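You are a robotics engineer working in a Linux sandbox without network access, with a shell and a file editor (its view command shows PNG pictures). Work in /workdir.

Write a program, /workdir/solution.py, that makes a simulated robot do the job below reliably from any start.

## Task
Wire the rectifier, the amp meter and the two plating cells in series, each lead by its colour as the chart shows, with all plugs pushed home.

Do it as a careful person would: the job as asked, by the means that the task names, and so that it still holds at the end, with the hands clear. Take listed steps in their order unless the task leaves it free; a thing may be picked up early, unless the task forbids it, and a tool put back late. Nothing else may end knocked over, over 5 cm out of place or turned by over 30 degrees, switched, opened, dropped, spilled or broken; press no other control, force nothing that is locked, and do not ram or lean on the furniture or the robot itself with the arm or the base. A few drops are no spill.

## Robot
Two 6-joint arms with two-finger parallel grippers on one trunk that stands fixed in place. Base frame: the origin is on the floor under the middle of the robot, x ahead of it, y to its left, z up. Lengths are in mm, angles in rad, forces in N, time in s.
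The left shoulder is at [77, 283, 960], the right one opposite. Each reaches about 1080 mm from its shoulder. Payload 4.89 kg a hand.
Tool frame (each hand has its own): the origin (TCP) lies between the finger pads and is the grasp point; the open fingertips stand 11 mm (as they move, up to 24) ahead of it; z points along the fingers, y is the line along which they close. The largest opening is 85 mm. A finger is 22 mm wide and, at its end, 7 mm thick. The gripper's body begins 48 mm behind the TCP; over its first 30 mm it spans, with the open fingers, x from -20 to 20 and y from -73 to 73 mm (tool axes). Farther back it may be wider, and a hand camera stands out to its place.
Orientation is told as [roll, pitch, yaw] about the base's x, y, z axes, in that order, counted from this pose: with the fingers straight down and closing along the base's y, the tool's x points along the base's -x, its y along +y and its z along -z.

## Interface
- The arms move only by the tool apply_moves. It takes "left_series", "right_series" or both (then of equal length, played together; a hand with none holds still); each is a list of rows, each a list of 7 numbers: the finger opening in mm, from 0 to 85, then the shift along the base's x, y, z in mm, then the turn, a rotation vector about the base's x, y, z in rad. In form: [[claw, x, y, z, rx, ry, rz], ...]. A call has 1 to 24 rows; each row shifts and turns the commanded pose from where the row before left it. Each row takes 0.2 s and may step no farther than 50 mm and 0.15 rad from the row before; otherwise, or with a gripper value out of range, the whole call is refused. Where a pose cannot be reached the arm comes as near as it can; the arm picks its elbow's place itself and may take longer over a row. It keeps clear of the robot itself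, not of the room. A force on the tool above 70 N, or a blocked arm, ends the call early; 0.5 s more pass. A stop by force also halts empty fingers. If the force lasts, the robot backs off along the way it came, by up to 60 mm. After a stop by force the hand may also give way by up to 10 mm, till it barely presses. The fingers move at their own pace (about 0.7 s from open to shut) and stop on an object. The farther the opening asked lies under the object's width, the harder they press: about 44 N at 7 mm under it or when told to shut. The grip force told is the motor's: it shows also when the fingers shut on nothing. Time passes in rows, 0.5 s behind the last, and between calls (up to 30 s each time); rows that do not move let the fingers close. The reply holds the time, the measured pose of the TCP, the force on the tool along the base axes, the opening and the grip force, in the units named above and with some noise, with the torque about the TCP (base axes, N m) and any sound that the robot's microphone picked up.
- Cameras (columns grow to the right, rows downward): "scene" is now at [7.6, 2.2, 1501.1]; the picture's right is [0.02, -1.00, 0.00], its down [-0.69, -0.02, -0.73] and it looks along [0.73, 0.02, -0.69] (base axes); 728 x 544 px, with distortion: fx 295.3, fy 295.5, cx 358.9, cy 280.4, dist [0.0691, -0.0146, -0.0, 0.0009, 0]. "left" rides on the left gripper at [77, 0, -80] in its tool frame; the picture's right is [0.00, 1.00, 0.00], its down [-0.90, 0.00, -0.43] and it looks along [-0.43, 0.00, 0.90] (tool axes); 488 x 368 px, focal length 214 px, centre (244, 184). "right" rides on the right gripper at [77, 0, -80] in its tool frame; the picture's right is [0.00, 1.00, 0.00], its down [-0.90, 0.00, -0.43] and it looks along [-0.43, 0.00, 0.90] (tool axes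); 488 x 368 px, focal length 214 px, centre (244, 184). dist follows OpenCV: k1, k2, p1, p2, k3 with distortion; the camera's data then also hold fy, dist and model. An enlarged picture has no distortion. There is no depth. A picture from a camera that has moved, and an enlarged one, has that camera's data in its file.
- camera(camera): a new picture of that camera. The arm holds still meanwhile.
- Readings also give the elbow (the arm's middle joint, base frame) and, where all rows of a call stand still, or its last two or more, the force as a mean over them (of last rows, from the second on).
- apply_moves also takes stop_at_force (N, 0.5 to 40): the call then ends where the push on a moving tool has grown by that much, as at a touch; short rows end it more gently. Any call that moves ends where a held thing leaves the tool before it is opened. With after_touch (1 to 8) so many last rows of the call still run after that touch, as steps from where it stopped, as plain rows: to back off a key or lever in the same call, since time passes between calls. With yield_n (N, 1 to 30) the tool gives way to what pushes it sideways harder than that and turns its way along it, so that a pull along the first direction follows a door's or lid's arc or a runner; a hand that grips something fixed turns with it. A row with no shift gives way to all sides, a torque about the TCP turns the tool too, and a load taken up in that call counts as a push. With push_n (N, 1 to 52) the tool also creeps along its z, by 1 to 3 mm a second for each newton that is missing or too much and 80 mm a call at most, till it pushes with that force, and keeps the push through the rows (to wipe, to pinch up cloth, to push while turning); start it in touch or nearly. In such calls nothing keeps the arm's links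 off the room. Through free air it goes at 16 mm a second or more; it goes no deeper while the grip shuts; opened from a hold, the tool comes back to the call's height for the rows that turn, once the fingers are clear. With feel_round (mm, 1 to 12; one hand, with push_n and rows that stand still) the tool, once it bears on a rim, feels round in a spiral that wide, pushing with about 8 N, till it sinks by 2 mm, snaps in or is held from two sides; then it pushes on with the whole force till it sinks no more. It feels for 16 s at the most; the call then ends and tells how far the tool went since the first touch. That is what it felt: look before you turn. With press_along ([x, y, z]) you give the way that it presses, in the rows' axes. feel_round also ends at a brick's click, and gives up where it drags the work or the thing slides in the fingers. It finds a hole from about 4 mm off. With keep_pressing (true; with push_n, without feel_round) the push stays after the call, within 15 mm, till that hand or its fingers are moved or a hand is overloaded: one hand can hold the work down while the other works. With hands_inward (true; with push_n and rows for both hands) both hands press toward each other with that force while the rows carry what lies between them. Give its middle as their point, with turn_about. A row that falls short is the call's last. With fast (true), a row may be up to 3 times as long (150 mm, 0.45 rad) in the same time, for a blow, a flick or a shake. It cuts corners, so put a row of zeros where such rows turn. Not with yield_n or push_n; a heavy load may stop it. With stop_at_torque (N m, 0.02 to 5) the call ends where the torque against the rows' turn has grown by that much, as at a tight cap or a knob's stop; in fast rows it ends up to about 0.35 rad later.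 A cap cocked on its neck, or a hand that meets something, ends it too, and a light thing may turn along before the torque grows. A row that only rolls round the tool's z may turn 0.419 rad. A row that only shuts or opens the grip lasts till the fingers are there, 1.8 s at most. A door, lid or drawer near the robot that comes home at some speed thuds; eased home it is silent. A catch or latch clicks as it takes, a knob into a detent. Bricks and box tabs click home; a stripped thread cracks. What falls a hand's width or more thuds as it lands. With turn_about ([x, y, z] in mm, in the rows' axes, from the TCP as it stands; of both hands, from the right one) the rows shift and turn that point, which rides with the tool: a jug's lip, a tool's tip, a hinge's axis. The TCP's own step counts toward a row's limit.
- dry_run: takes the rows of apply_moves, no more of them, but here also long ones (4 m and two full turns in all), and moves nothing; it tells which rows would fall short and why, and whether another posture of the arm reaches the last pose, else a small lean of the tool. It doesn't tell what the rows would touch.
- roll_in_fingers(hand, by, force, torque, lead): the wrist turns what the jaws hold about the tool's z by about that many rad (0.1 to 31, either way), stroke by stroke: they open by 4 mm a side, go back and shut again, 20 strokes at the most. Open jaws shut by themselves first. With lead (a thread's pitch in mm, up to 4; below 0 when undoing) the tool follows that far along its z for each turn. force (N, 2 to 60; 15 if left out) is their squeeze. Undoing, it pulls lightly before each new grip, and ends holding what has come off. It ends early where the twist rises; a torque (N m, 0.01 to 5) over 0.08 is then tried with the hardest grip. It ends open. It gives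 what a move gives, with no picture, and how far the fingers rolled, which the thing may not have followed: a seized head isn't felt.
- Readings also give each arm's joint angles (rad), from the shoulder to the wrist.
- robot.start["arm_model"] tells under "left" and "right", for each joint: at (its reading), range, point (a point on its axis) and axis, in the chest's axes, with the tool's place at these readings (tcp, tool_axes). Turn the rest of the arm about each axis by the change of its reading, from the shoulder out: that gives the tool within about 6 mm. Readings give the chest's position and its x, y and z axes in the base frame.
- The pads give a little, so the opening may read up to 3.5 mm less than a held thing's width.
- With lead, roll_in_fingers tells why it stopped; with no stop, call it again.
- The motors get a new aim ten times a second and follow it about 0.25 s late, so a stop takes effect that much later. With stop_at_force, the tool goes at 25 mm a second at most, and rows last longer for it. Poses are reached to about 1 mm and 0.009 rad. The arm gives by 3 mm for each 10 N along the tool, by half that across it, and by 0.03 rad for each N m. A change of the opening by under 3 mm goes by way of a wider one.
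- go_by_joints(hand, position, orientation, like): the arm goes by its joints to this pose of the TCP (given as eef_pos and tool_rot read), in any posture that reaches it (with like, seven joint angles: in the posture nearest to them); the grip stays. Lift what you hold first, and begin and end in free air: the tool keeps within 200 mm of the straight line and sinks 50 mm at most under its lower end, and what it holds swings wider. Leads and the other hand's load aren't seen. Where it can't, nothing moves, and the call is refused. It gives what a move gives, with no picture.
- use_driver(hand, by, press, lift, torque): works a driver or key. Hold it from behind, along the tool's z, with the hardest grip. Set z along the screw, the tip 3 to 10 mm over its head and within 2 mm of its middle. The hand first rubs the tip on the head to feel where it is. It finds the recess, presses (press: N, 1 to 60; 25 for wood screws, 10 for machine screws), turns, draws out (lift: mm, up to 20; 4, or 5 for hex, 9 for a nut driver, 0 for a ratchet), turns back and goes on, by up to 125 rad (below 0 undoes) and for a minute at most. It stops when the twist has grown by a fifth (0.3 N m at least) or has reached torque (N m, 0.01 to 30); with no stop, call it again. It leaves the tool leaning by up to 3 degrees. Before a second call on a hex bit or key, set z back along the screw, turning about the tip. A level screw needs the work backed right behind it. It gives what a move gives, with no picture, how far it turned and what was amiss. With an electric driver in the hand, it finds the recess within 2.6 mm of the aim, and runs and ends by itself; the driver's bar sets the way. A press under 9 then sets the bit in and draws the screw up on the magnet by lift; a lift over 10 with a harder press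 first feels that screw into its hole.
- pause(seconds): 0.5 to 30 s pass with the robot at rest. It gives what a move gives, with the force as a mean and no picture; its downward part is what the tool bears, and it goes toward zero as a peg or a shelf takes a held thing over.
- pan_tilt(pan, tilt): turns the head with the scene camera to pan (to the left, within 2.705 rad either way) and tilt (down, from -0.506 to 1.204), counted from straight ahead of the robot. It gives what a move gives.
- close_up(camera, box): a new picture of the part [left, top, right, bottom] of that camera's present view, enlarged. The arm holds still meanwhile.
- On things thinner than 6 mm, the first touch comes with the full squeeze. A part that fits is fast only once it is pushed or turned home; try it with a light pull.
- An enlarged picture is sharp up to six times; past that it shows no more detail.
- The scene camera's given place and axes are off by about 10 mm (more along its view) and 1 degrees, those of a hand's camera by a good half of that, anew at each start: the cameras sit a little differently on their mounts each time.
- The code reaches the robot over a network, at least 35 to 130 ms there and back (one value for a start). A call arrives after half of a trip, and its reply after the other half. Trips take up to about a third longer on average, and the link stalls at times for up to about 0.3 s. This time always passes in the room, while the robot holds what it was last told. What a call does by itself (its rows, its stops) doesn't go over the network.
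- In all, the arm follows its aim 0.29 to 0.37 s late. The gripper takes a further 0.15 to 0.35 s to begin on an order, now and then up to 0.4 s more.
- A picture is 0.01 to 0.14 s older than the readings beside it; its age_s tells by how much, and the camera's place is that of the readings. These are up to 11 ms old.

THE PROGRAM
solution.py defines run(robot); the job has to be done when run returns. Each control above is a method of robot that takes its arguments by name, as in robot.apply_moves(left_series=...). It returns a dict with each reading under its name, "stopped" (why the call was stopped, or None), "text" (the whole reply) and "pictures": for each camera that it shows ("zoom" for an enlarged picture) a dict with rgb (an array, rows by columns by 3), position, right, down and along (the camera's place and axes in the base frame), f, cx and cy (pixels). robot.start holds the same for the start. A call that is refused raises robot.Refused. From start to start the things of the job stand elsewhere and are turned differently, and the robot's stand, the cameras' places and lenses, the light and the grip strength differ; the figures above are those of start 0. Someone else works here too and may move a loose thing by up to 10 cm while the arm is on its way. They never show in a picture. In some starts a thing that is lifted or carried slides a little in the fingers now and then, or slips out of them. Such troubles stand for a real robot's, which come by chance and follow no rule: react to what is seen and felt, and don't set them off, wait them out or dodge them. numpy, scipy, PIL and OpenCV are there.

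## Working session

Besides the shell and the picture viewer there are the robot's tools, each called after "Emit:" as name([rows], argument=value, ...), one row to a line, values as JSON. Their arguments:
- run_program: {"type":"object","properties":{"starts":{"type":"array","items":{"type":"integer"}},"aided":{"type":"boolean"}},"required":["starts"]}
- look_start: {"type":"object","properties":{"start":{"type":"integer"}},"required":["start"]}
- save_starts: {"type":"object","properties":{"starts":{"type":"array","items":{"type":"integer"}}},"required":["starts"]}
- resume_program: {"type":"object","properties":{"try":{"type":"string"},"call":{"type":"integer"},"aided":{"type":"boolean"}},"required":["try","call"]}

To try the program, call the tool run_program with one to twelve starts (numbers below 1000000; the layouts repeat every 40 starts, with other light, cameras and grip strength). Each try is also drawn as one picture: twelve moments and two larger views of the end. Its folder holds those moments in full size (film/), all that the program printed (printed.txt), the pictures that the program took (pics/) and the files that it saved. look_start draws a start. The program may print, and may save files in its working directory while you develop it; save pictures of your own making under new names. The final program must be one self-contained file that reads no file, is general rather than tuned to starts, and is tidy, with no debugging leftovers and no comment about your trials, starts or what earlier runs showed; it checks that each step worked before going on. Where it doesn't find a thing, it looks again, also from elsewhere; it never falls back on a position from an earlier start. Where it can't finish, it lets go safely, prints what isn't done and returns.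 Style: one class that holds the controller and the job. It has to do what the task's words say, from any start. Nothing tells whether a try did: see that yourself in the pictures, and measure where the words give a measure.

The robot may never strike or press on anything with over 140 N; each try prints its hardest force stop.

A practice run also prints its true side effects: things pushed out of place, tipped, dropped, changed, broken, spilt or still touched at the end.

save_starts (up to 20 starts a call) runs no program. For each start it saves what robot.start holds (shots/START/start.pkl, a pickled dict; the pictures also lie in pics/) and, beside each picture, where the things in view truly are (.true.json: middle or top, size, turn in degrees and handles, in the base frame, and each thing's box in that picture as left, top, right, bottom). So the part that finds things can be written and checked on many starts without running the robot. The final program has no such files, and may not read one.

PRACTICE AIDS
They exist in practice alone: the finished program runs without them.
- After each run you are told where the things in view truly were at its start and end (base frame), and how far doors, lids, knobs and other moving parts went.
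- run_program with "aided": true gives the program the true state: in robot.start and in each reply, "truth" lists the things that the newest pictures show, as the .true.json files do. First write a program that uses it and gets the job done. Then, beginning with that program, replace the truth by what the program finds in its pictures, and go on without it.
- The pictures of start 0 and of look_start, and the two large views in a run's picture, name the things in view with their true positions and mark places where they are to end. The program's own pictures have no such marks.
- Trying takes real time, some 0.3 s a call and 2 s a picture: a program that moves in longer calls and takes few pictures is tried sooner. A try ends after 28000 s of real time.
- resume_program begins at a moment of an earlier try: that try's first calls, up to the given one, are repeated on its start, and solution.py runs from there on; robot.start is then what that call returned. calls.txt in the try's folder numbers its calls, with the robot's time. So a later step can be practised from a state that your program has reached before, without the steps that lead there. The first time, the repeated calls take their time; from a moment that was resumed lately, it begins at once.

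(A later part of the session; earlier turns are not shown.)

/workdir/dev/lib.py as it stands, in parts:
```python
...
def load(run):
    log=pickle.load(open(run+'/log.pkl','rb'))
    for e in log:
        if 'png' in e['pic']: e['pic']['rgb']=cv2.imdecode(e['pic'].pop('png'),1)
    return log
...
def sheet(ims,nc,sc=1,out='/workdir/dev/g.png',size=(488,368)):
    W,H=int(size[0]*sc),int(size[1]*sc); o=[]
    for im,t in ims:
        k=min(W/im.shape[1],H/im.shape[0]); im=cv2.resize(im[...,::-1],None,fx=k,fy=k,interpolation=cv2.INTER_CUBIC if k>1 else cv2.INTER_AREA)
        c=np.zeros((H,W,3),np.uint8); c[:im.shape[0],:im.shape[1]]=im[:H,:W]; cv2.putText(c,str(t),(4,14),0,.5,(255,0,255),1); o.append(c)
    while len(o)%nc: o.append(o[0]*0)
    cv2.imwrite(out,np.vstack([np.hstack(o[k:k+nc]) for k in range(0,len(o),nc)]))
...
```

```bash
cd /workdir && grep -v '^    d ' runs/046_start2038/trace.txt | sed -n 45,200p; cat dev/lib.py; cat dev/log_tail.py
```

```text
  reach way 0 open 28.0 score 0.9 overhang -51
  grip close_lightly 18.0 17.5 0.1 call 272
  grip close_lightly 13.0 12.8 0.1 call 273
  grip close_lightly 9.3 12.1 9.1 call 274
  grip squeeze 0 12.1 23.9 call 276
  held red gap 12.1 at [-1.8   0.18 24.67] ang [-0.2  5.  -0.7] q 0.79
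  call 300 heard: snap
  seated red gap -0.1
  seated yellow gap -0.3
survey pic 48 [('blu', 0.84), ('blu', 0.77), ('bla', 0.88)] seated 5
serve ('nickel cell', -1) black call 321 pic 49 (array([ 756., -338.,  748.]), array([14.,  0., 30.]), {'opening': 28.0, 'fit': True, 'way': 0, 'cost': 0.0}, 13)
  reach way 0 open 28.0 score 0.93 overhang -178
  grip close_lightly 18.0 17.8 0.0 call 329
  grip close_lightly 13.0 13.0 0.0 call 330
  grip close_lightly 9.3 11.9 9.1 call 331
  grip squeeze 0 11.9 23.2 call 333
  held black gap 11.9 at [-1.99 -0.78 25.66] ang [-0.6  0.2  0.2] q 0.72
  call 357 heard: snap
  seated black gap 0.5
survey pic 55 [('blu', 0.84), ('blu', 0.77)] seated 6
serve ('nickel cell', 1) blue call 376 pic 56 (array([ 683., -194.,  748.]), array([-13.,   0., -16.]), {'opening': 28.0, 'fit': True, 'way': 0, 'cost': 0.0}, 25)
  reach way 0 open 28.0 score 0.9 overhang -16
  grip close_lightly 18.0 17.5 0.0 call 384
  grip close_lightly 13.0 12.8 0.0 call 385
  grip close_lightly 9.3 12.3 6.9 call 386
  grip squeeze 0 12.3 23.8 call 388
  held blue gap 12.3 at [-0.88 -1.09 22.46] ang [-0.6  1.4  1.7] q 0.86
  held blue gap 12.3 at [-1.23 -0.6  22.88] ang [-0.2  1.5  2. ] q 0.85
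  call 427 heard: snap
  seated blue gap 0.3
  seated black gap 0.7
survey pic 64 [('blu', 0.79)] seated 7
serve ('copper cell', -1) blue call 446 pic 65 (array([ 716., -107.,  748.]), array([53.,  0., 28.]), {'opening': 28.0, 'fit': True, 'way': 0, 'cost': 0.0}, -97)
  reach way 0 open 28.0 score 0.87 overhang 28
  UNDER 28 aside [17. 10.  0.] call 455 pic 66
  grip close_lightly 18.0 18.0 0.1 call 459
  grip close_lightly 13.0 12.8 0.0 call 460
  grip close_lightly 9.3 11.9 6.6 call 461
  grip squeeze 0 11.9 23.7 call 464
  STOP call 475 ['play', 'play', 'move', 'carry', 'see_box'] stopped in row 2 (right hand): the force on the tool changed by as much as was asked; the 
PRINT blue lead at the copper cell: the plug or its lead was held back
  STOP call 477 ['play', 'play', 'move', 'lay_down', 'let_go'] stopped in row 2 (right hand): the force on the tool changed by as much as was asked; the 
  STOP call 478 ['play', 'play', 'move', 'lay_down', 'let_go'] stopped in row 4 (right hand): the force on the tool changed by as much as was asked; the 
  seated yellow gap 2.5
  seated yellow gap 2.4
  seated yellow gap 1.9
survey pic 75 [('blu', 0.8)] seated 7
serve ('copper cell', -1) blue call 497 pic 76 (array([ 768., -187.,  747.]), array([-21.,   0., -16.]), {'opening': 28.0, 'fit': False, 'way': 19, 'cost': 26.6}, -60)
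PRINT draw_out ('right', ('copper cell', -1)) call 506
  STOP call 512 ['play', 'play', 'move', 'draw_out', 'draw_out'] stopped in row 4 (right hand): the force on the tool changed by as much as was asked; the 
  STOP call 513 ['play', 'play', 'move', 'draw_out', 'draw_out'] stopped in row 1 (right hand): the force on the tool changed by as much as was asked; the 
  STOP call 514 ['play', 'play', 'move', 'draw_out', 'draw_out'] stopped in row 1 (right hand): the force on the tool changed by as much as was asked; the 
  STOP call 515 ['play', 'play', 'move', 'draw_out', 'draw_out'] stopped in row 1 (right hand): the force on the tool changed by as much as was asked; the 
  STOP call 516 ['play', 'play', 'move', 'draw_out', 'draw_out'] stopped in row 1 (right hand): the force on the tool changed by as much as was asked; the 
  STOP call 517 ['play', 'play', 'move', 'draw_out', 'draw_out'] stopped in row 1 (right hand): the force on the tool changed by as much as was asked; the 
  STOP call 518 ['play', 'play', 'move', 'draw_out', 'draw_out'] stopped in row 2 (right hand): the force on the tool changed by as much as was asked; the 
PRINT blue lead at the copper cell: there was no room for the hand at the plug
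  seated yellow gap 2.6
  seated yellow gap 2.5
  seated yellow gap 2.5
  seated yellow gap 2.5
serve ('copper cell', 1) yellow call 537 pic 83 None
  grip close_lightly 18.0 17.6 0.0 call 541
  grip close_lightly 13.0 16.7 10.7 call 542
  grip squeeze 0 16.7 23.7 call 543
  STOP call 585 ['play', 'play', 'move', 'withdraw', 'rise'] stopped in row 1 (right hand): the force on the tool changed by as much as was asked; the 
  STOP call 586 ['play', 'play', 'move', 'withdraw', 'rise'] stopped in row 1 (right hand): the force on the tool changed by as much as was asked; the 
  seated yellow gap 0.1
survey pic 85 [('blu', 0.84)] seated 7
serve ('copper cell', -1) blue call 597 pic 86 (array([ 803., -172.,  748.]), array([-5.,  0., 43.]), {'opening': 20.0, 'fit': False, 'way': 17, 'cost': 24.0}, -51)
  reach way 17 open 20.0 score 0.65 overhang 1
  UNDER 1 aside [0. 0. 0.] call 605 pic 87
PRINT blue lead at the copper cell: the plug has moved
  seated yellow gap 0.1
survey pic 91 [] seated 7
PRINT search
  seated yellow gap 0.2
serve ('copper cell', -1) blue call 626 pic 95 (array([ 776., -168.,  747.]), array([-0.,  0., 38.]), {'opening': 28.0, 'fit': True, 'way': 1, 'cost': 3.0}, -59)
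  reach way 0 open 20.0 score 0.76 overhang 4
  UNDER 4 aside [ 9. -5.  0.] call 634 pic 96
PRINT blue lead at the copper cell: the plug has moved
  seated yellow gap 0.2
survey pic 100 [] seated 7
PRINT search
  seated yellow gap 0.0
serve ('copper cell', -1) blue call 654 pic 104 (array([ 776., -166.,  747.]), array([ 1.,  0., 38.]), {'opening': 28.0, 'fit': True, 'way': 1, 'cost': 3.0}, -47)
  reach way 9 open 28.0 score 0.76 overhang 4
  UNDER 4 aside [ 9. -5.  0.] call 662 pic 105
PRINT blue lead at the copper cell: the plug has moved
  seated yellow gap 0.3
survey pic 109 [] seated 7
PRINT search
  seated yellow gap 0.3
serve ('copper cell', -1) blue call 681 pic 113 (array([ 774., -165.,  747.]), array([ 3., -0., 39.]), {'opening': 28.0, 'fit': True, 'way': 1, 'cost': 3.0}, -35)
  reach way 1 open 20.0 score 0.73 overhang 7
  UNDER 7 aside [ 5. -9.  0.] call 689 pic 114
PRINT blue lead at the copper cell: the plug has moved
  seated yellow gap 0.3
survey pic 118 [] seated 7
PRINT search
  seated yellow gap 0.5
serve ('copper cell', -1) blue call 709 pic 122 (array([ 774., -162.,  747.]), array([ 6., -0., 38.]), {'opening': 28.0, 'fit': True, 'way': 8, 'cost': 3.5999999999999996}, -23)
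  reach way 8 open 28.0 score 0.76 overhang 12
  UNDER 12 aside [ 10. -17.   0.] call 717 pic 123
PRINT blue lead at the copper cell: the plug has moved
  seated yellow gap 0.3
survey pic 127 [] seated 7
PRINT search
  seated yellow gap 0.3
serve ('copper cell', -1) blue call 737 pic 131 (array([ 774., -158.,  747.]), array([ 9., -0., 37.]), {'opening': 28.0, 'fit': True, 'way': 10, 'cost': 7.6}, -7)
  reach way 1 open 28.0 score 0.77 overhang 19
  UNDER 19 aside [ -0. -20.   0.] call 746 pic 132
PRINT blue lead at the copper cell: the plug has moved
  seated yellow gap 0.2
survey pic 136 [] seated 7
PRINT search
  seated yellow gap 0.2
serve ('copper cell', -1) blue call 767 pic 140 (array([ 772., -149.,  747.]), array([14., -0., 45.]), {'opening': 28.0, 'fit': True, 'way': 5, 'cost': 6.6}, 4)
  reach way 9 open 28.0 score 0.69 overhang 18
  UNDER 18 aside [ 10. -17.   0.] call 775 pic 141
PRINT blue lead at the copper cell: the plug has moved
  seated yellow gap 0.0
survey pic 145 [] seated 7
PRINT search
  seated yellow gap 0.1
serve ('copper cell', -1) blue call 796 pic 149 (array([ 774., -148.,  747.]), array([14., -0., 30.]), {'opening': 28.0, 'fit': True, 'way': 5, 'cost': 6.6}, 16)
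  reach way 13 open 28.0 score 0.66 overhang 17
  UNDER 17 aside [ 10. -17.   0.] call 804 pic 150
PRINT blue lead at the copper cell: the plug has moved
  seated yellow gap 0.2
survey pic 154 [] seated 7
PRINT search
  seated yellow gap 0.2
serve ('copper cell', -1) blue call 824 pic 158 (array([ 773., -149.,  747.]), array([13., -0., 25.]), {'opening': 28.0, 'fit': True, 'way': 5, 'cost': 6.6}, 28)
  reach way 21 open 28.0 score 0.6 overhang 18
  UNDER 18 aside [ 10. -17.   0.] call 832 pic 159
PRINT blue lead at the copper cell: the plug has moved
  seated yellow gap -0.0
survey pic 163 [] seated 7
PRINT search
  seated yellow gap 0.0
serve ('copper cell', -1) blue call 852 pic 167 (array([ 772., -148.,  747.]), array([ 15.,  -0., -29.]), {'opening': 28.0, 'fit': True, 'way': 5, 'cost': 6.6}, 40)
  reach way 5 open 28.0 score 0.58 overhang 20
  UNDER 20 aside [ -0. -20.   0.] call 860 pic 168
PRINT blue lead at the copper cell: the plug has moved
  seated yellow gap 0.1
survey pic 172 [] seated 7
PRINT search
  seated yellow gap 0.0
serve ('copper cell', -1) blue call 880 pic 176 (array([ 772., -145.,  747.]), array([15., -0., 20.]), {'opening': 28.0, 'fit': True, 'way': 4, 'cost': np.float64(16.41476569352202)}, 62)
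  reach way 4 open 28.0 score 0.72 overhang 26
  UNDER 26 aside [ 15. -26.   0.] call 888 pic 177
PRINT blue lead at the copper cell: the plug has moved
  seated yellow gap 0.2
survey pic 181 [] seated 7
PRINT search
import pickle,cv2,numpy as np,sys,glob
sys.path.insert(0,'/workdir/dev')
from core import *
np.set_printoptions(precision=2,suppress=True,linewidth=200)
def load(run):
    log=pickle.load(open(run+'/log.pkl','rb'))
    for e in log:
        if 'png' in e['pic']: e['pic']['rgb']=cv2.imdecode(e['pic'].pop('png'),1)
    return log
def view(e): return make_view(e['pic'],e.get('mount',np.zeros(6)))
def sheet(ims,nc,sc=1,out='/workdir/dev/g.png',size=(488,368)):
    W,H=int(size[0]*sc),int(size[1]*sc); o=[]
    for im,t in ims:
        k=min(W/im.shape[1],H/im.shape[0]); im=cv2.resize(im[...,::-1],None,fx=k,fy=k,interpolation=cv2.INTER_CUBIC if k>1 else cv2.INTER_AREA)
        c=np.zeros((H,W,3),np.uint8); c[:im.shape[0],:im.shape[1]]=im[:H,:W]; cv2.putText(c,str(t),(4,14),0,.5,(255,0,255),1); o.append(c)
    while len(o)%nc: o.append(o[0]*0)
    cv2.imwrite(out,np.vstack([np.hstack(o[k:k+nc]) for k in range(0,len(o),nc)]))
def tool(e):
    h=e['cam']; return np.array(e['st'][h+'_eef_pos']),Rotation.from_euler('xyz',e['st'][h+'_tool_rot']).as_matrix()@TOOL_DOWN
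def draw(v,c,A,K=1,crop=None,im=None):
    im=cv2.resize(v['picture']['rgb'],None,fx=K,fy=K,interpolation=cv2.INTER_CUBIC) if im is None else im
    for p in project(v,outline(v,c,A,max(.6,2*pixel_size(v,c)/K))[0]): cv2.circle(im,tuple(((p*K-.5)*16).astype(int)),10,(0,255,0),-1,cv2.LINE_AA,4)
    if crop:
        m=(project(v,c)*K).astype(int); im=cv2.getRectSubPix(im,(crop,crop),tuple(map(float,m)))
    return im
def tplug(e,col,near,yaw=None):
    ts=[t for t in e['st']['truth'] if t['name']==col+' plug']
    if not ts: return None
    t=min(ts,key=lambda t:np.linalg.norm(np.array(t['centre'])-near)); A=plug_axes(np.radians(t['yaw']+90) if yaw is None else yaw,np.radians(t['tilt']-90))
    return np.array(t['centre'])-2.5*A[:,0],A

# ---- dev logging
import pickle, inspect, time, sys
np.set_printoptions(precision=2,suppress=True,linewidth=200)
LOG=[]; TXT=[]
def note(*a): TXT.append(' '.join(str(x) for x in a))
_fs=seated_gap
def seated_gap(view,colour,socket,yaw):
    r=_fs(view,colour,socket,yaw)
    if r<99: note('  seated',colour,f"gap {r:.1f}")
    return r
_fh=fit_held
def fit_held(view,colour,tool,opening):
    r=_fh(view,colour,tool,opening)
    note('  held',colour,'gap',opening,'at',(r[0]-tool[0])@tool[1],'ang',np.degrees(plug_angles(tool_axes(0,GRASP_TILT)@tool[1].T@r[1])).round(1),f'q {r[2].mean():.2f}')
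    return r
class Dev(Wiring):
    n=0
    def call(s,control,**a):
        r=Wiring.call(s,control,**a); s.n+=1
        if r.get('stopped'): note('  STOP call',s.n,[f.function for f in inspect.stack()[2:7]],r['stopped'][:90])
        for k in r:
            if 'reach' in k: note('  REACH',s.n,[f.function for f in inspect.stack()[3:6]],r[k])
        t=r.get('text','')
        if 'heard' in t: note('  call',s.n,t[t.index('heard'):].split('\n')[0][:60])
        return r
    def look(s,camera,points=None):
        v=Wiring.look(s,camera,points); box=None
        fn=[f.function for f in inspect.stack()[1:4]]
        LOG.append(dict(tag={'overview':fn[1],'pick':'see_closer'}.get(fn[0],fn[0]),n=s.n,cam=camera,box=box,pic=v['picture'],mount=s.mounts[camera].copy(),bench=dict(s.bench),colour=getattr(s,'col',None),gaps=dict(s.gaps),name=getattr(s,'nm',None),faces={k:dict(middle=f['middle'],yaw=f['yaw']) for k,f in s.faces.items()},st={k:x for k,x in s.state.items() if k not in('pictures','arm_model','text')}))
        return v
    def trace(s):
        fr=sys._getframe(2); L=fr.f_locals
        if fr.f_code.co_name=='push_home' and 'depth' in L:
            off=L['off']; note(f"    d {L['depth']:5.1f} off {off@np.cross(UP,L['axis']):4.1f} {off[2]:4.1f} push {L['push']:5.1f} side {L['sideways'].round(1)} bend {L['bending'].round()}",'SNAP' if L['since_snap'] else '')
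    def play(s,*a,**k):
        s.trace(); return Wiring.play(s,*a,**k)
    def ease_off(s,*a):
        s.trace(); return Wiring.ease_off(s,*a)
    def inspect(s,hand,name):
        s.nm=name; Wiring.inspect(s,hand,name)
    def reach_in(s,hand,socket,plug,grasp):
        o=overhang(s.hanging(s.colours[socket]),grasp['place'],plug)
        note('  reach way',grasp['way'],'open',grasp['opening'],'score',round(plug['score'],2),'overhang',round(max(o,-999)))
        r=Wiring.reach_in(s,hand,socket,plug,grasp)
        if o>=-8: note('  UNDER',round(o),'aside',r.round(),'call',s.n,'pic',len(LOG))
        return r
    def draw_out(s,*a):
        note('PRINT draw_out',a,'call',s.n); Wiring.draw_out(s,*a)
    def land(s,hand,grasp):
        if grasp['slide'].any(): note('PRINT slide',np.linalg.norm(grasp['slide']).round(),'pic',len(LOG))
        Wiring.land(s,hand,grasp)
    def grip(s,hand,o):
        Wiring.grip(s,hand,o)
        if sys._getframe(1).f_code.co_name  in('close_lightly','squeeze'): note('  grip',sys._getframe(1).f_code.co_name,o,s.gap(hand),s.state[hand+'_gripper_force'],'call',s.n)
    def pinch(s,hand):
        r=Wiring.pinch(s,hand)
        if r: note('PRINT crowded pic',len(LOG),'call',s.n)
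        return r
    def search(s):
        note('PRINT search'); Wiring.search(s)
    def survey(s):
        Wiring.survey(s); note('survey pic',len(LOG)-1,[(p['colour'][:3],round(p['score'],2)) for p in s.lying],'seated',len(s.gaps))
    def serve(s,socket,plug):
        s.col=s.colours[socket]
        note('serve',socket,s.col,'call',s.n,'pic',len(LOG),None if plug is None else (plug['centre'].round(),np.degrees(plug_angles(plug['axes'])).round(),{k:v for k,v in s.grasp_for('scene',plug,s.tried[socket]).items() if k in('opening','fit','way','cost')},round(s.awkwardness(socket,plug))))
        Wiring.serve(s,socket,plug)
_print=print
def print(*a): note('PRINT',*a); _print(*a)
def save():
    open('trace.txt','w').write('\n'.join(TXT)+'\n')
    for e in LOG:
        p=dict(e['pic']); p['png']=cv2.imencode('.png',p.pop('rgb'))[1]; e['pic']=p
    pickle.dump(LOG,open('log.pkl','wb'))
WORST=False
FAULT=False
class Faulty(Dev):
    '''test only: lets go of plugs on the way, and leaves plugs half in'''
    def __init__(s,robot):
        Dev.__init__(s,robot); s.rng=np.random.default_rng(int(abs(robot.start['pictures']['scene']['position'][0])*1000)); s.faults=0
    def carry(s,hand,place,axes=None):
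        if s.holding(hand) and s.faults<5 and s.rng.random()<0.06:
            s.faults+=1; here=s.pose(hand)[0]; s.move(hand,here+(place-here)*s.rng.random(),guard=6)
            note('PRINT FAULT drop at',s.pose(hand)[0].round(),sys._getframe(1).f_code.co_name,'pic',len(LOG)); s.grip(hand,22); s.grip(hand,0)
        Dev.carry(s,hand,place,axes)
    def push_home(s,hand,socket,aim,tip):
        if s.faults<5 and s.rng.random()<0.15 and sys._getframe(1).f_code.co_name=='insert':
            s.faults+=1; d=s.rng.uniform(6,13); note('PRINT FAULT half in',round(d),'pic',len(LOG))
            s.move(hand,s.pose(hand)[0]+(7+d)*ahead(s.faces[socket[0]]['yaw']),guard=12); return True
        return Dev.push_home(s,hand,socket,aim,tip)
def run(robot):
    w=(Faulty if FAULT else Dev)(robot)
    if WORST:
        def aw(socket,plug):
            colour=plug['colour']; other=next(end for end in CHART[colour] if end!=socket)
            short=colour!='black'; others=[l['centre'] for l in w.lying if l['colour']!=colour]
            course=np.vstack([w.course(end) for end in ((socket,other) if short else (socket,))])
            return Wiring.awkwardness(w,socket,plug)-(0 if short and other in w.gaps else 38*sum(nearness(course,c) for c in others))-(60 if short and other in w.gaps else 0)
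        w.awkwardness=aw
    try: w.run()
    finally: save()
```

```bash
cd /workdir && cat > dev/t1.py <<'E'
from lib import *
log=load('/workdir/runs/046_start2038')
ims=[]
for k in (64,65,66,67,68,75,76,86,87,95,96,104,105,113,114,150):
    e=log[k]; ims.append((e['pic']['rgb'],f"{k} {e['tag']} n{e['n']}"))
sheet(ims,4,1)
E
cd dev && python t1.py
```

```text
(no output)
```

View /workdir/dev/g.png

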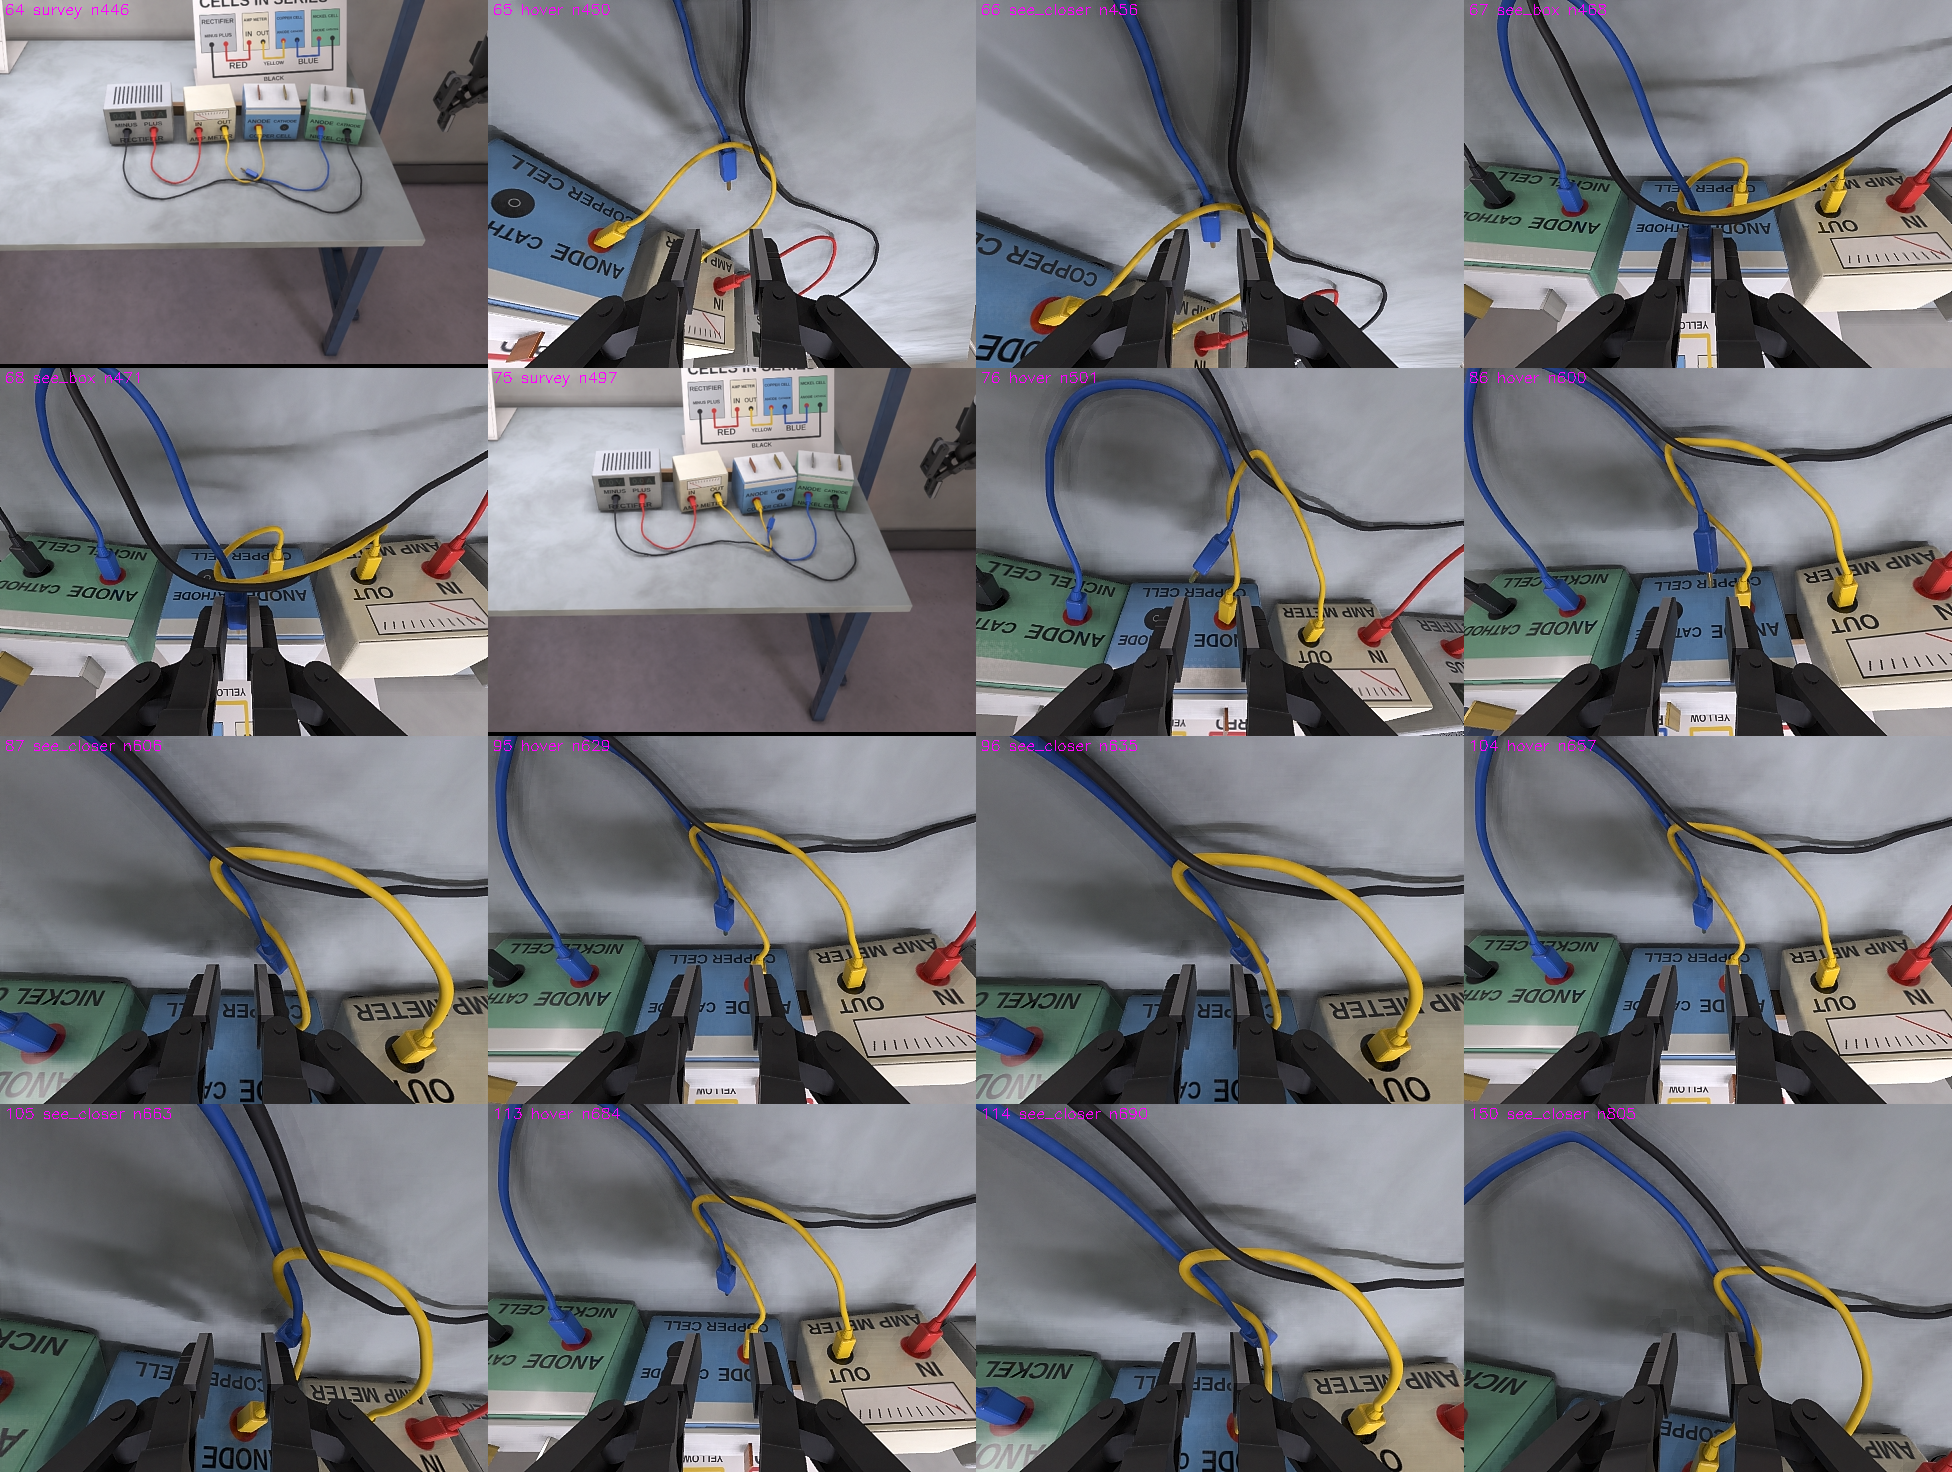

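Emit:
run_program(starts=[3000,3001,3002,3003,3004,3005,3006,3007,3008,3009,3010,3011])

```text
start 3000: the program ran to its end; ended at 868 s after 520 calls; force stops 0; side effects: none; picture: runs/047_start3000/film.png
truly, at the start (base frame, mm): red lead middle [675.0, 189.0, 743.0]; red plug middle [766.0, 234.0, 746.0], turned -92.0 degrees; red plug middle [763.0, 139.0, 746.0], turned -92.0 degrees; yellow lead middle [712.0, -37.0, 743.0]; yellow plug middle [774.0, 44.0, 746.0], turned -66.0 degrees; yellow plug middle [814.0, -43.0, 746.0], turned -66.0 degrees; blue lead middle [644.0, -181.0, 743.0]; blue plug middle [733.0, -134.0, 746.0], turned -90.0 degrees; blue plug middle [733.0, -229.0, 746.0], turned -90.0 degrees; black lead middle [641.0, 16.0, 742.0]; black plug middle [808.0, 306.0, 746.0], turned -94.0 degrees; black plug middle [768.0, -293.0, 746.0], turned -94.0 degrees; rectifier middle [925.0, 268.0, 799.0], turned -82.0 degrees
truly, at the end (base frame, mm): red lead middle [775.0, 170.0, 774.0]; red plug middle [868.0, 228.0, 785.0], turned -82.0 degrees; red plug middle [858.0, 124.0, 785.0], turned -83.0 degrees; yellow lead middle [778.0, 11.0, 773.0]; yellow plug middle [865.0, 61.0, 785.0], turned -84.0 degrees; yellow plug middle [869.0, -29.0, 785.0], turned -91.0 degrees; blue lead middle [775.0, -141.0, 773.0]; blue plug middle [869.0, -93.0, 785.0], turned -91.0 degrees; blue plug middle [857.0, -193.0, 785.0], turned -85.0 degrees; black lead middle [687.0, 15.0, 752.0]; black plug middle [859.0, 291.0, 785.0], turned -82.0 degrees; black plug middle [862.0, -257.0, 785.0], turned -86.0 degrees
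All plugs are home.

start 3001: the program ran to its end; ended at 787 s after 455 calls; force stops 0; side effects: none; picture: runs/047_start3001/film.png
truly, at the start (base frame, mm): red lead middle [731.0, 200.0, 743.0]; red plug middle [812.0, 259.0, 746.0], turned -84.0 degrees; red plug middle [827.0, 165.0, 746.0], turned -82.0 degrees; yellow lead middle [620.0, -38.0, 746.0]; yellow plug middle [712.0, 7.0, 746.0], turned -92.0 degrees; yellow plug middle [707.0, -89.0, 746.0], turned -92.0 degrees; blue lead middle [673.0, -258.0, 743.0]; blue plug middle [747.0, -188.0, 746.0], turned -74.0 degrees; blue plug middle [772.0, -280.0, 746.0], turned -74.0 degrees; black lead middle [643.0, -87.0, 743.0]; black plug middle [803.0, 206.0, 746.0], turned -91.0 degrees; black plug middle [774.0, -393.0, 746.0], turned -93.0 degrees
truly, at the end (base frame, mm): red lead middle [779.0, 68.0, 768.0]; red plug middle [868.0, 130.0, 785.0], turned -86.0 degrees; red plug middle [861.0, 17.0, 785.0], turned -81.0 degrees; yellow lead middle [783.0, -92.0, 773.0]; yellow plug middle [870.0, -46.0, 785.0], turned -82.0 degrees; yellow plug middle [873.0, -126.0, 785.0], turned -90.0 degrees; blue lead middle [780.0, -233.0, 774.0]; blue plug middle [873.0, -190.0, 785.0], turned -90.0 degrees; blue plug middle [862.0, -284.0, 785.0], turned -93.0 degrees; black lead middle [687.0, -84.0, 753.0]; black plug middle [864.0, 194.0, 785.0], turned -87.0 degrees; black plug middle [859.0, -348.0, 785.0], turned -93.0 degrees
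All plugs are home.

start 3002: the program ran to its end; ended at 795 s after 484 calls; force stops 0; side effects: none; picture: runs/047_start3002/film.png
truly, at the start (base frame, mm): red lead middle [677.0, 172.0, 743.0]; red plug middle [778.0, 166.0, 746.0], turned -121.0 degrees; red plug middle [729.0, 85.0, 746.0], turned -121.0 degrees; yellow lead middle [731.0, -135.0, 743.0]; yellow plug middle [806.0, -66.0, 746.0], turned -76.0 degrees; yellow plug middle [829.0, -159.0, 746.0], turned -76.0 degrees; blue lead middle [661.0, -227.0, 743.0]; blue plug middle [759.0, -202.0, 746.0], turned -103.0 degrees; blue plug middle [737.0, -295.0, 746.0], turned -103.0 degrees; black lead middle [611.0, -51.0, 740.0]; black plug middle [793.0, 229.0, 746.0], turned -97.0 degrees; black plug middle [718.0, -367.0, 746.0], turned -97.0 degrees; nickel cell middle [917.0, -338.0, 801.0], turned -95.0 degrees
truly, at the end (base frame, mm): red lead middle [775.0, 63.0, 774.0]; red plug middle [851.0, 123.0, 785.0], turned -85.0 degrees; red plug middle [873.0, 22.0, 785.0], turned -89.0 degrees; yellow lead middle [785.0, -88.0, 772.0]; yellow plug middle [873.0, -41.0, 785.0], turned -90.0 degrees; yellow plug middle [873.0, -131.0, 785.0], turned -90.0 degrees; blue lead middle [780.0, -241.0, 773.0]; blue plug middle [873.0, -195.0, 785.0], turned -90.0 degrees; blue plug middle [862.0, -299.0, 785.0], turned -96.0 degrees; black lead middle [675.0, -79.0, 753.0]; black plug middle [845.0, 187.0, 785.0], turned -85.0 degrees; black plug middle [855.0, -363.0, 785.0], turned -96.0 degrees
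All plugs are home.

start 3003: the program ran to its end; ended at 855 s after 511 calls; force stops 0; side effects: none; picture: runs/047_start3003/film.png
truly, at the start (base frame, mm): red lead middle [569.0, 114.0, 743.0]; red plug middle [666.0, 144.0, 746.0], turned -101.0 degrees; red plug middle [648.0, 51.0, 746.0], turned -101.0 degrees; yellow lead middle [586.0, -109.0, 743.0]; yellow plug middle [648.0, -34.0, 746.0], turned -72.0 degrees; yellow plug middle [693.0, -125.0, 746.0], turned -73.0 degrees; blue lead middle [567.0, -101.0, 746.0]; blue plug middle [669.0, -76.0, 746.0], turned -100.0 degrees; blue plug middle [640.0, -165.0, 746.0], turned -102.0 degrees; black lead middle [465.0, -60.0, 642.0]; black plug middle [559.0, 223.0, 747.0], turned -63.0 degrees; black plug middle [574.0, -333.0, 747.0], turned -113.0 degrees; rectifier middle [816.0, 173.0, 799.0], turned -85.0 degrees; nickel cell middle [807.0, -340.0, 801.0], turned -94.0 degrees; copper cell middle [825.0, -164.0, 801.0], turned -91.0 degrees
truly, at the end (base frame, mm): red lead middle [677.0, 80.0, 774.0]; red plug middle [757.0, 136.0, 785.0], turned -85.0 degrees; red plug middle [773.0, 39.0, 785.0], turned -90.0 degrees; yellow lead middle [683.0, -75.0, 774.0]; yellow plug middle [773.0, -25.0, 785.0], turned -91.0 degrees; yellow plug middle [769.0, -130.0, 785.0], turned -92.0 degrees; blue lead middle [672.0, -243.0, 774.0]; blue plug middle [767.0, -194.0, 785.0], turned -92.0 degrees; blue plug middle [751.0, -305.0, 785.0], turned -94.0 degrees; black lead middle [580.0, -99.0, 755.0]; black plug middle [751.0, 199.0, 785.0], turned -85.0 degrees; black plug middle [747.0, -369.0, 785.0], turned -96.0 degrees; nickel cell middle [811.0, -341.0,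 801.0], turned -94.0 degrees; carbon pad middle [790.0, 595.0, 744.0], turned -90.0 degrees
blue lead at the copper cell: the plug slipped out of the fingers
All plugs are home.

start 3004: the program ran to its end; ended at 815 s after 468 calls; force stops 0; side effects: none; picture: runs/047_start3004/film.png
truly, at the start (base frame, mm): red lead middle [612.0, 161.0, 744.0]; red plug middle [687.0, 229.0, 746.0], turned -75.0 degrees; red plug middle [710.0, 137.0, 746.0], turned -77.0 degrees; yellow lead middle [629.0, 47.0, 743.0]; yellow plug middle [730.0, 54.0, 746.0], turned -114.0 degrees; yellow plug middle [691.0, -33.0, 746.0], turned -114.0 degrees; blue lead middle [665.0, -208.0, 743.0]; blue plug middle [718.0, -123.0, 746.0], turned -60.0 degrees; blue plug middle [766.0, -205.0, 746.0], turned -60.0 degrees; black lead middle [597.0, 34.0, 743.0]; black plug middle [753.0, 329.0, 746.0], turned -90.0 degrees; black plug middle [737.0, -270.0, 746.0], turned -92.0 degrees
truly, at the end (base frame, mm): red lead middle [720.0, 116.0, 768.0]; red plug middle [799.0, 179.0, 785.0], turned -90.0 degrees; red plug middle [812.0, 69.0, 785.0], turned -86.0 degrees; yellow lead middle [731.0, -41.0, 773.0]; yellow plug middle [817.0, 5.0, 785.0], turned -86.0 degrees; yellow plug middle [823.0, -78.0, 785.0], turned -90.0 degrees; blue lead middle [731.0, -199.0, 772.0]; blue plug middle [822.0, -142.0, 785.0], turned -92.0 degrees; blue plug middle [814.0, -255.0, 785.0], turned -84.0 degrees; black lead middle [688.0, -24.0, 755.0]; black plug middle [799.0, 243.0, 785.0], turned -90.0 degrees; black plug middle [820.0, -318.0, 785.0], turned -84.0 degrees; nickel cell middle [879.0, -280.0, 801.0], turned -84.0 degrees
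All plugs are home.

start 3005: the program ran to its end; ended at 816 s after 477 calls; force stops 0; side effects: none; picture: runs/047_start3005/film.png
truly, at the start (base frame, mm): red lead middle [682.0, 253.0, 743.0]; red plug middle [755.0, 324.0, 746.0], turned -74.0 degrees; red plug middle [781.0, 233.0, 746.0], turned -74.0 degrees; yellow lead middle [665.0, 73.0, 744.0]; yellow plug middle [733.0, 144.0, 746.0], turned -74.0 degrees; yellow plug middle [769.0, 53.0, 746.0], turned -75.0 degrees; blue lead middle [718.0, -30.0, 743.0]; blue plug middle [818.0, -16.0, 746.0], turned -110.0 degrees; blue plug middle [786.0, -106.0, 746.0], turned -110.0 degrees; black lead middle [643.0, 52.0, 743.0]; black plug middle [740.0, 373.0, 746.0], turned -77.0 degrees; black plug middle [830.0, -220.0, 746.0], turned -81.0 degrees; rectifier middle [919.0, 324.0, 799.0], turned -88.0 degrees
truly, at the end (base frame, mm): red lead middle [767.0, 229.0, 774.0]; red plug middle [858.0, 290.0, 785.0], turned -88.0 degrees; red plug middle [849.0, 171.0, 785.0], turned -85.0 degrees; yellow lead middle [777.0, 52.0, 765.0]; yellow plug middle [854.0, 108.0, 785.0], turned -86.0 degrees; yellow plug middle [871.0, 14.0, 785.0], turned -88.0 degrees; blue lead middle [784.0, -95.0, 773.0]; blue plug middle [872.0, -50.0, 785.0], turned -89.0 degrees; blue plug middle [873.0, -140.0, 785.0], turned -90.0 degrees; black lead middle [730.0, 75.0, 753.0]; black plug middle [856.0, 354.0, 785.0], turned -89.0 degrees; black plug middle [873.0, -204.0, 785.0], turned -90.0 degrees
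All plugs are home.

start 3006: the program ran to its end; ended at 961 s after 534 calls; force stops 0; side effects: none; picture: runs/047_start3006/film.png
truly, at the start (base frame, mm): red lead middle [610.0, 212.0, 743.0]; red plug middle [694.0, 268.0, 746.0], turned -84.0 degrees; red plug middle [704.0, 173.0, 746.0], turned -84.0 degrees; yellow lead middle [536.0, 63.0, 743.0]; yellow plug middle [631.0, 99.0, 746.0], turned -97.0 degrees; yellow plug middle [619.0, 4.0, 746.0], turned -97.0 degrees; blue lead middle [618.0, -193.0, 743.0]; blue plug middle [719.0, -184.0, 746.0], turned -113.0 degrees; blue plug middle [682.0, -272.0, 746.0], turned -113.0 degrees; black lead middle [491.0, -67.0, 688.0]; black plug middle [625.0, 222.0, 748.0], turned -76.0 degrees; black plug middle [621.0, -363.0, 748.0], turned -108.0 degrees; rectifier middle [826.0, 175.0, 799.0], turned -85.0 degrees; nickel cell middle [809.0, -318.0, 801.0], turned -94.0 degrees
truly, at the end (base frame, mm): red lead middle [680.0, 77.0, 765.0]; red plug middle [767.0, 138.0, 785.0], turned -85.0 degrees; red plug middle [763.0, 28.0, 785.0], turned -83.0 degrees; yellow lead middle [682.0, -84.0, 773.0]; yellow plug middle [771.0, -36.0, 785.0], turned -83.0 degrees; yellow plug middle [772.0, -127.0, 785.0], turned -92.0 degrees; blue lead middle [673.0, -227.0, 773.0]; blue plug middle [769.0, -191.0, 785.0], turned -93.0 degrees; blue plug middle [753.0, -280.0, 785.0], turned -95.0 degrees; black lead middle [580.0, -82.0, 756.0]; black plug middle [762.0, 202.0, 785.0], turned -86.0 degrees; black plug middle [748.0, -344.0, 785.0], turned -110.0 degrees; nickel cell middle [813.0, -317.0, 801.0], turned -95.0 degrees; carbon pad middle [790.0, 595.0, 744.0],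 turned -90.0 degrees
black lead at the rectifier: the fingers did not close on the plug alone
All plugs are home.

start 3007: the program ran to its end; ended at 817 s after 491 calls; force stops 0; side effects: none; picture: runs/047_start3007/film.png
truly, at the start (base frame, mm): red lead middle [673.0, 214.0, 743.0]; red plug middle [731.0, 298.0, 746.0], turned -63.0 degrees; red plug middle [774.0, 213.0, 746.0], turned -63.0 degrees; yellow lead middle [710.0, 29.0, 743.0]; yellow plug middle [796.0, 83.0, 746.0], turned -86.0 degrees; yellow plug middle [802.0, -13.0, 746.0], turned -86.0 degrees; blue lead middle [715.0, -127.0, 744.0]; blue plug middle [798.0, -70.0, 746.0], turned -83.0 degrees; blue plug middle [809.0, -165.0, 746.0], turned -83.0 degrees; black lead middle [638.0, 172.0, 742.0]; black plug middle [791.0, 469.0, 746.0], turned -91.0 degrees; black plug middle [777.0, -131.0, 746.0], turned -91.0 degrees
truly, at the end (base frame, mm): red lead middle [784.0, 228.0, 774.0]; red plug middle [872.0, 280.0, 785.0], turned -89.0 degrees; red plug middle [872.0, 177.0, 785.0], turned -92.0 degrees; yellow lead middle [783.0, 66.0, 773.0]; yellow plug middle [869.0, 113.0, 785.0], turned -93.0 degrees; yellow plug middle [873.0, 19.0, 785.0], turned -90.0 degrees; blue lead middle [784.0, -91.0, 767.0]; blue plug middle [873.0, -45.0, 785.0], turned -90.0 degrees; blue plug middle [869.0, -138.0, 785.0], turned -90.0 degrees; black lead middle [728.0, 101.0, 754.0]; black plug middle [870.0, 344.0, 785.0], turned -89.0 degrees; black plug middle [869.0, -202.0, 785.0], turned -90.0 degrees
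All plugs are home.

start 3008: the program ran to its end; ended at 806 s after 471 calls; force stops 0; side effects: none; picture: runs/047_start3008/film.png
truly, at the start (base frame, mm): red lead middle [598.0, 195.0, 743.0]; red plug middle [668.0, 268.0, 746.0], turned -72.0 degrees; red plug middle [697.0, 177.0, 746.0], turned -72.0 degrees; yellow lead middle [538.0, 102.0, 743.0]; yellow plug middle [609.0, 175.0, 746.0], turned -72.0 degrees; yellow plug middle [638.0, 84.0, 746.0], turned -72.0 degrees; blue lead middle [582.0, -145.0, 743.0]; blue plug middle [642.0, -64.0, 746.0], turned -64.0 degrees; blue plug middle [683.0, -149.0, 746.0], turned -64.0 degrees; black lead middle [513.0, 86.0, 741.0]; black plug middle [638.0, 395.0, 746.0], turned -86.0 degrees; black plug middle [680.0, -203.0, 746.0], turned -86.0 degrees; nickel cell middle [817.0, -196.0, 801.0], turned -106.0 degrees; rectifier middle [835.0, 315.0, 799.0], turned -90.0 degrees; copper cell middle [835.0, -13.0, 801.0], turned -90.0 degrees; amp meter middle [833.0, 143.0, 794.0], turned -91.0 degrees
truly, at the end (base frame, mm): red lead middle [686.0, 228.0, 773.0]; red plug middle [773.0, 283.0, 785.0], turned -90.0 degrees; red plug middle [774.0, 174.0, 785.0], turned -90.0 degrees; yellow lead middle [685.0, 65.0, 773.0]; yellow plug middle [773.0, 111.0, 785.0], turned -90.0 degrees; yellow plug middle [773.0, 19.0, 785.0], turned -90.0 degrees; blue lead middle [683.0, -88.0, 773.0]; blue plug middle [773.0, -45.0, 785.0], turned -90.0 degrees; blue plug middle [768.0, -150.0, 785.0], turned -105.0 degrees; black lead middle [588.0, 85.0, 752.0]; black plug middle [773.0, 347.0, 785.0], turned -91.0 degrees; black plug middle [751.0, -212.0, 785.0], turned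 -105.0 degrees; rectifier middle [835.0, 315.0, 799.0], turned -90.0 degrees; nickel cell middle [820.0, -197.0, 801.0], turned -105.0 degrees
All plugs are home.

start 3009: the program ran to its end; ended at 914 s after 565 calls; force stops 0; side effects: none; picture: runs/047_start3009/film.png
truly, at the start (base frame, mm): red lead middle [691.0, 174.0, 743.0]; red plug middle [780.0, 222.0, 746.0], turned -89.0 degrees; red plug middle [781.0, 127.0, 746.0], turned -89.0 degrees; yellow lead middle [676.0, 1.0, 743.0]; yellow plug middle [778.0, 8.0, 746.0], turned -115.0 degrees; yellow plug middle [738.0, -79.0, 746.0], turned -115.0 degrees; blue lead middle [704.0, -170.0, 743.0]; blue plug middle [792.0, -120.0, 746.0], turned -88.0 degrees; blue plug middle [795.0, -215.0, 746.0], turned -88.0 degrees; black lead middle [632.0, 2.0, 742.0]; black plug middle [747.0, 316.0, 746.0], turned -84.0 degrees; black plug middle [808.0, -281.0, 746.0], turned -84.0 degrees
truly, at the end (base frame, mm): red lead middle [784.0, 127.0, 773.0]; red plug middle [873.0, 183.0, 785.0], turned -90.0 degrees; red plug middle [869.0, 73.0, 785.0], turned -88.0 degrees; yellow lead middle [777.0, -34.0, 772.0]; yellow plug middle [872.0, 10.0, 785.0], turned -88.0 degrees; yellow plug middle [859.0, -83.0, 785.0], turned -90.0 degrees; blue lead middle [776.0, -193.0, 773.0]; blue plug middle [859.0, -147.0, 785.0], turned -92.0 degrees; blue plug middle [869.0, -247.0, 785.0], turned -101.0 degrees; black lead middle [692.0, -15.0, 753.0]; black plug middle [873.0, 247.0, 785.0], turned -90.0 degrees; black plug middle [856.0, -310.0, 785.0], turned -101.0 degrees
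All plugs are home.

start 3010: the program ran to its end; ended at 988 s after 575 calls; force stops 0; side effects: none; picture: runs/047_start3010/film.png
truly, at the start (base frame, mm): red lead middle [579.0, 261.0, 743.0]; red plug middle [680.0, 272.0, 746.0], turned -112.0 degrees; red plug middle [645.0, 184.0, 746.0], turned -112.0 degrees; yellow lead middle [541.0, -2.0, 743.0]; yellow plug middle [599.0, 81.0, 746.0], turned -63.0 degrees; yellow plug middle [642.0, -5.0, 746.0], turned -63.0 degrees; blue lead middle [624.0, -243.0, 743.0]; blue plug middle [672.0, -155.0, 746.0], turned -56.0 degrees; blue plug middle [726.0, -233.0, 746.0], turned -56.0 degrees; black lead middle [486.0, 71.0, 679.0]; black plug middle [626.0, 352.0, 748.0], turned -75.0 degrees; black plug middle [601.0, -224.0, 748.0], turned -110.0 degrees; nickel cell middle [825.0, -231.0, 801.0], turned -90.0 degrees; rectifier middle [820.0, 266.0, 799.0], turned -93.0 degrees; copper cell middle [831.0, -69.0, 801.0], turned -91.0 degrees
truly, at the end (base frame, mm): red lead middle [677.0, 179.0, 774.0]; red plug middle [757.0, 237.0, 785.0], turned -93.0 degrees; red plug middle [771.0, 122.0, 785.0], turned -91.0 degrees; yellow lead middle [682.0, 11.0, 773.0]; yellow plug middle [768.0, 59.0, 785.0], turned -92.0 degrees; yellow plug middle [773.0, -37.0, 785.0], turned -90.0 degrees; blue lead middle [684.0, -147.0, 767.0]; blue plug middle [773.0, -101.0, 785.0], turned -90.0 degrees; blue plug middle [769.0, -197.0, 785.0], turned -91.0 degrees; black lead middle [597.0, 37.0, 755.0]; black plug middle [760.0, 301.0, 785.0], turned 53.0 degrees; black plug middle [768.0, -261.0, 785.0], turned -91.0 degrees; rectifier middle [820.0, 266.0, 799.0], turned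 -93.0 degrees; nickel cell middle [831.0, -230.0, 801.0], turned -91.0 degrees
black lead at the nickel cell: another lead lies between the fingers
All plugs are home.

start 3011: the program ran to its end; ended at 881 s after 492 calls; force stops 0; side effects: none; picture: runs/047_start3011/film.png
truly, at the start (base frame, mm): red lead middle [624.0, 128.0, 743.0]; red plug middle [721.0, 157.0, 746.0], turned -101.0 degrees; red plug middle [702.0, 64.0, 746.0], turned -101.0 degrees; yellow lead middle [611.0, 10.0, 743.0]; yellow plug middle [713.0, 9.0, 746.0], turned -119.0 degrees; yellow plug middle [667.0, -75.0, 746.0], turned -119.0 degrees; blue lead middle [631.0, -260.0, 743.0]; blue plug middle [724.0, -220.0, 746.0], turned -94.0 degrees; blue plug middle [716.0, -315.0, 746.0], turned -95.0 degrees; black lead middle [560.0, 3.0, 735.0]; black plug middle [641.0, 327.0, 746.0], turned -79.0 degrees; black plug middle [764.0, -260.0, 746.0], turned -78.0 degrees; nickel cell middle [863.0, -314.0, 801.0], turned -92.0 degrees; copper cell middle [878.0, -155.0, 801.0], turned -88.0 degrees
truly, at the end (base frame, mm): red lead middle [731.0, 85.0, 772.0]; red plug middle [822.0, 136.0, 785.0], turned -88.0 degrees; red plug middle [817.0, 37.0, 785.0], turned -85.0 degrees; yellow lead middle [732.0, -78.0, 773.0]; yellow plug middle [822.0, -27.0, 785.0], turned -87.0 degrees; yellow plug middle [819.0, -125.0, 785.0], turned -88.0 degrees; blue lead middle [725.0, -230.0, 772.0]; blue plug middle [821.0, -189.0, 785.0], turned -88.0 degrees; blue plug middle [806.0, -280.0, 785.0], turned -92.0 degrees; black lead middle [638.0, -55.0, 752.0]; black plug middle [819.0, 200.0, 785.0], turned -88.0 degrees; black plug middle [803.0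, -344.0, 785.0], turned -93.0 degrees; nickel cell middle [867.0, -315.0, 801.0], turned -92.0 degrees
All plugs are home.
```

```bash
cd /workdir && cat > dev/fin.py <<'E'
import sys,glob,cv2,numpy as np
rows=[]
for run in sys.argv[1:]:
    fs=sorted(glob.glob(run+'/pics/*_zoom.png'),key=lambda f:int(f.split('/')[-1].split('_')[0]))[-4:]
    r=[]
    for f in fs:
        im=cv2.imread(f); k=min(245/im.shape[1],190/im.shape[0]); im=cv2.resize(im,None,fx=k,fy=k,interpolation=cv2.INTER_AREA)
        c=np.zeros((190,245,3),np.uint8); c[:im.shape[0],:im.shape[1]]=im[:190,:245]; r.append(c)
    r=np.hstack(r); cv2.putText(r,run.split('start')[-1],(4,16),0,.55,(255,0,255),2); rows.append(r)
while len(rows)%2: rows.append(rows[0]*0)
cv2.imwrite('/workdir/dev/g.png',np.vstack([np.hstack(rows[k:k+2]) for k in range(0,len(rows),2)]))
E
python dev/fin.py runs/047_start*
```

```text
(no output)
```

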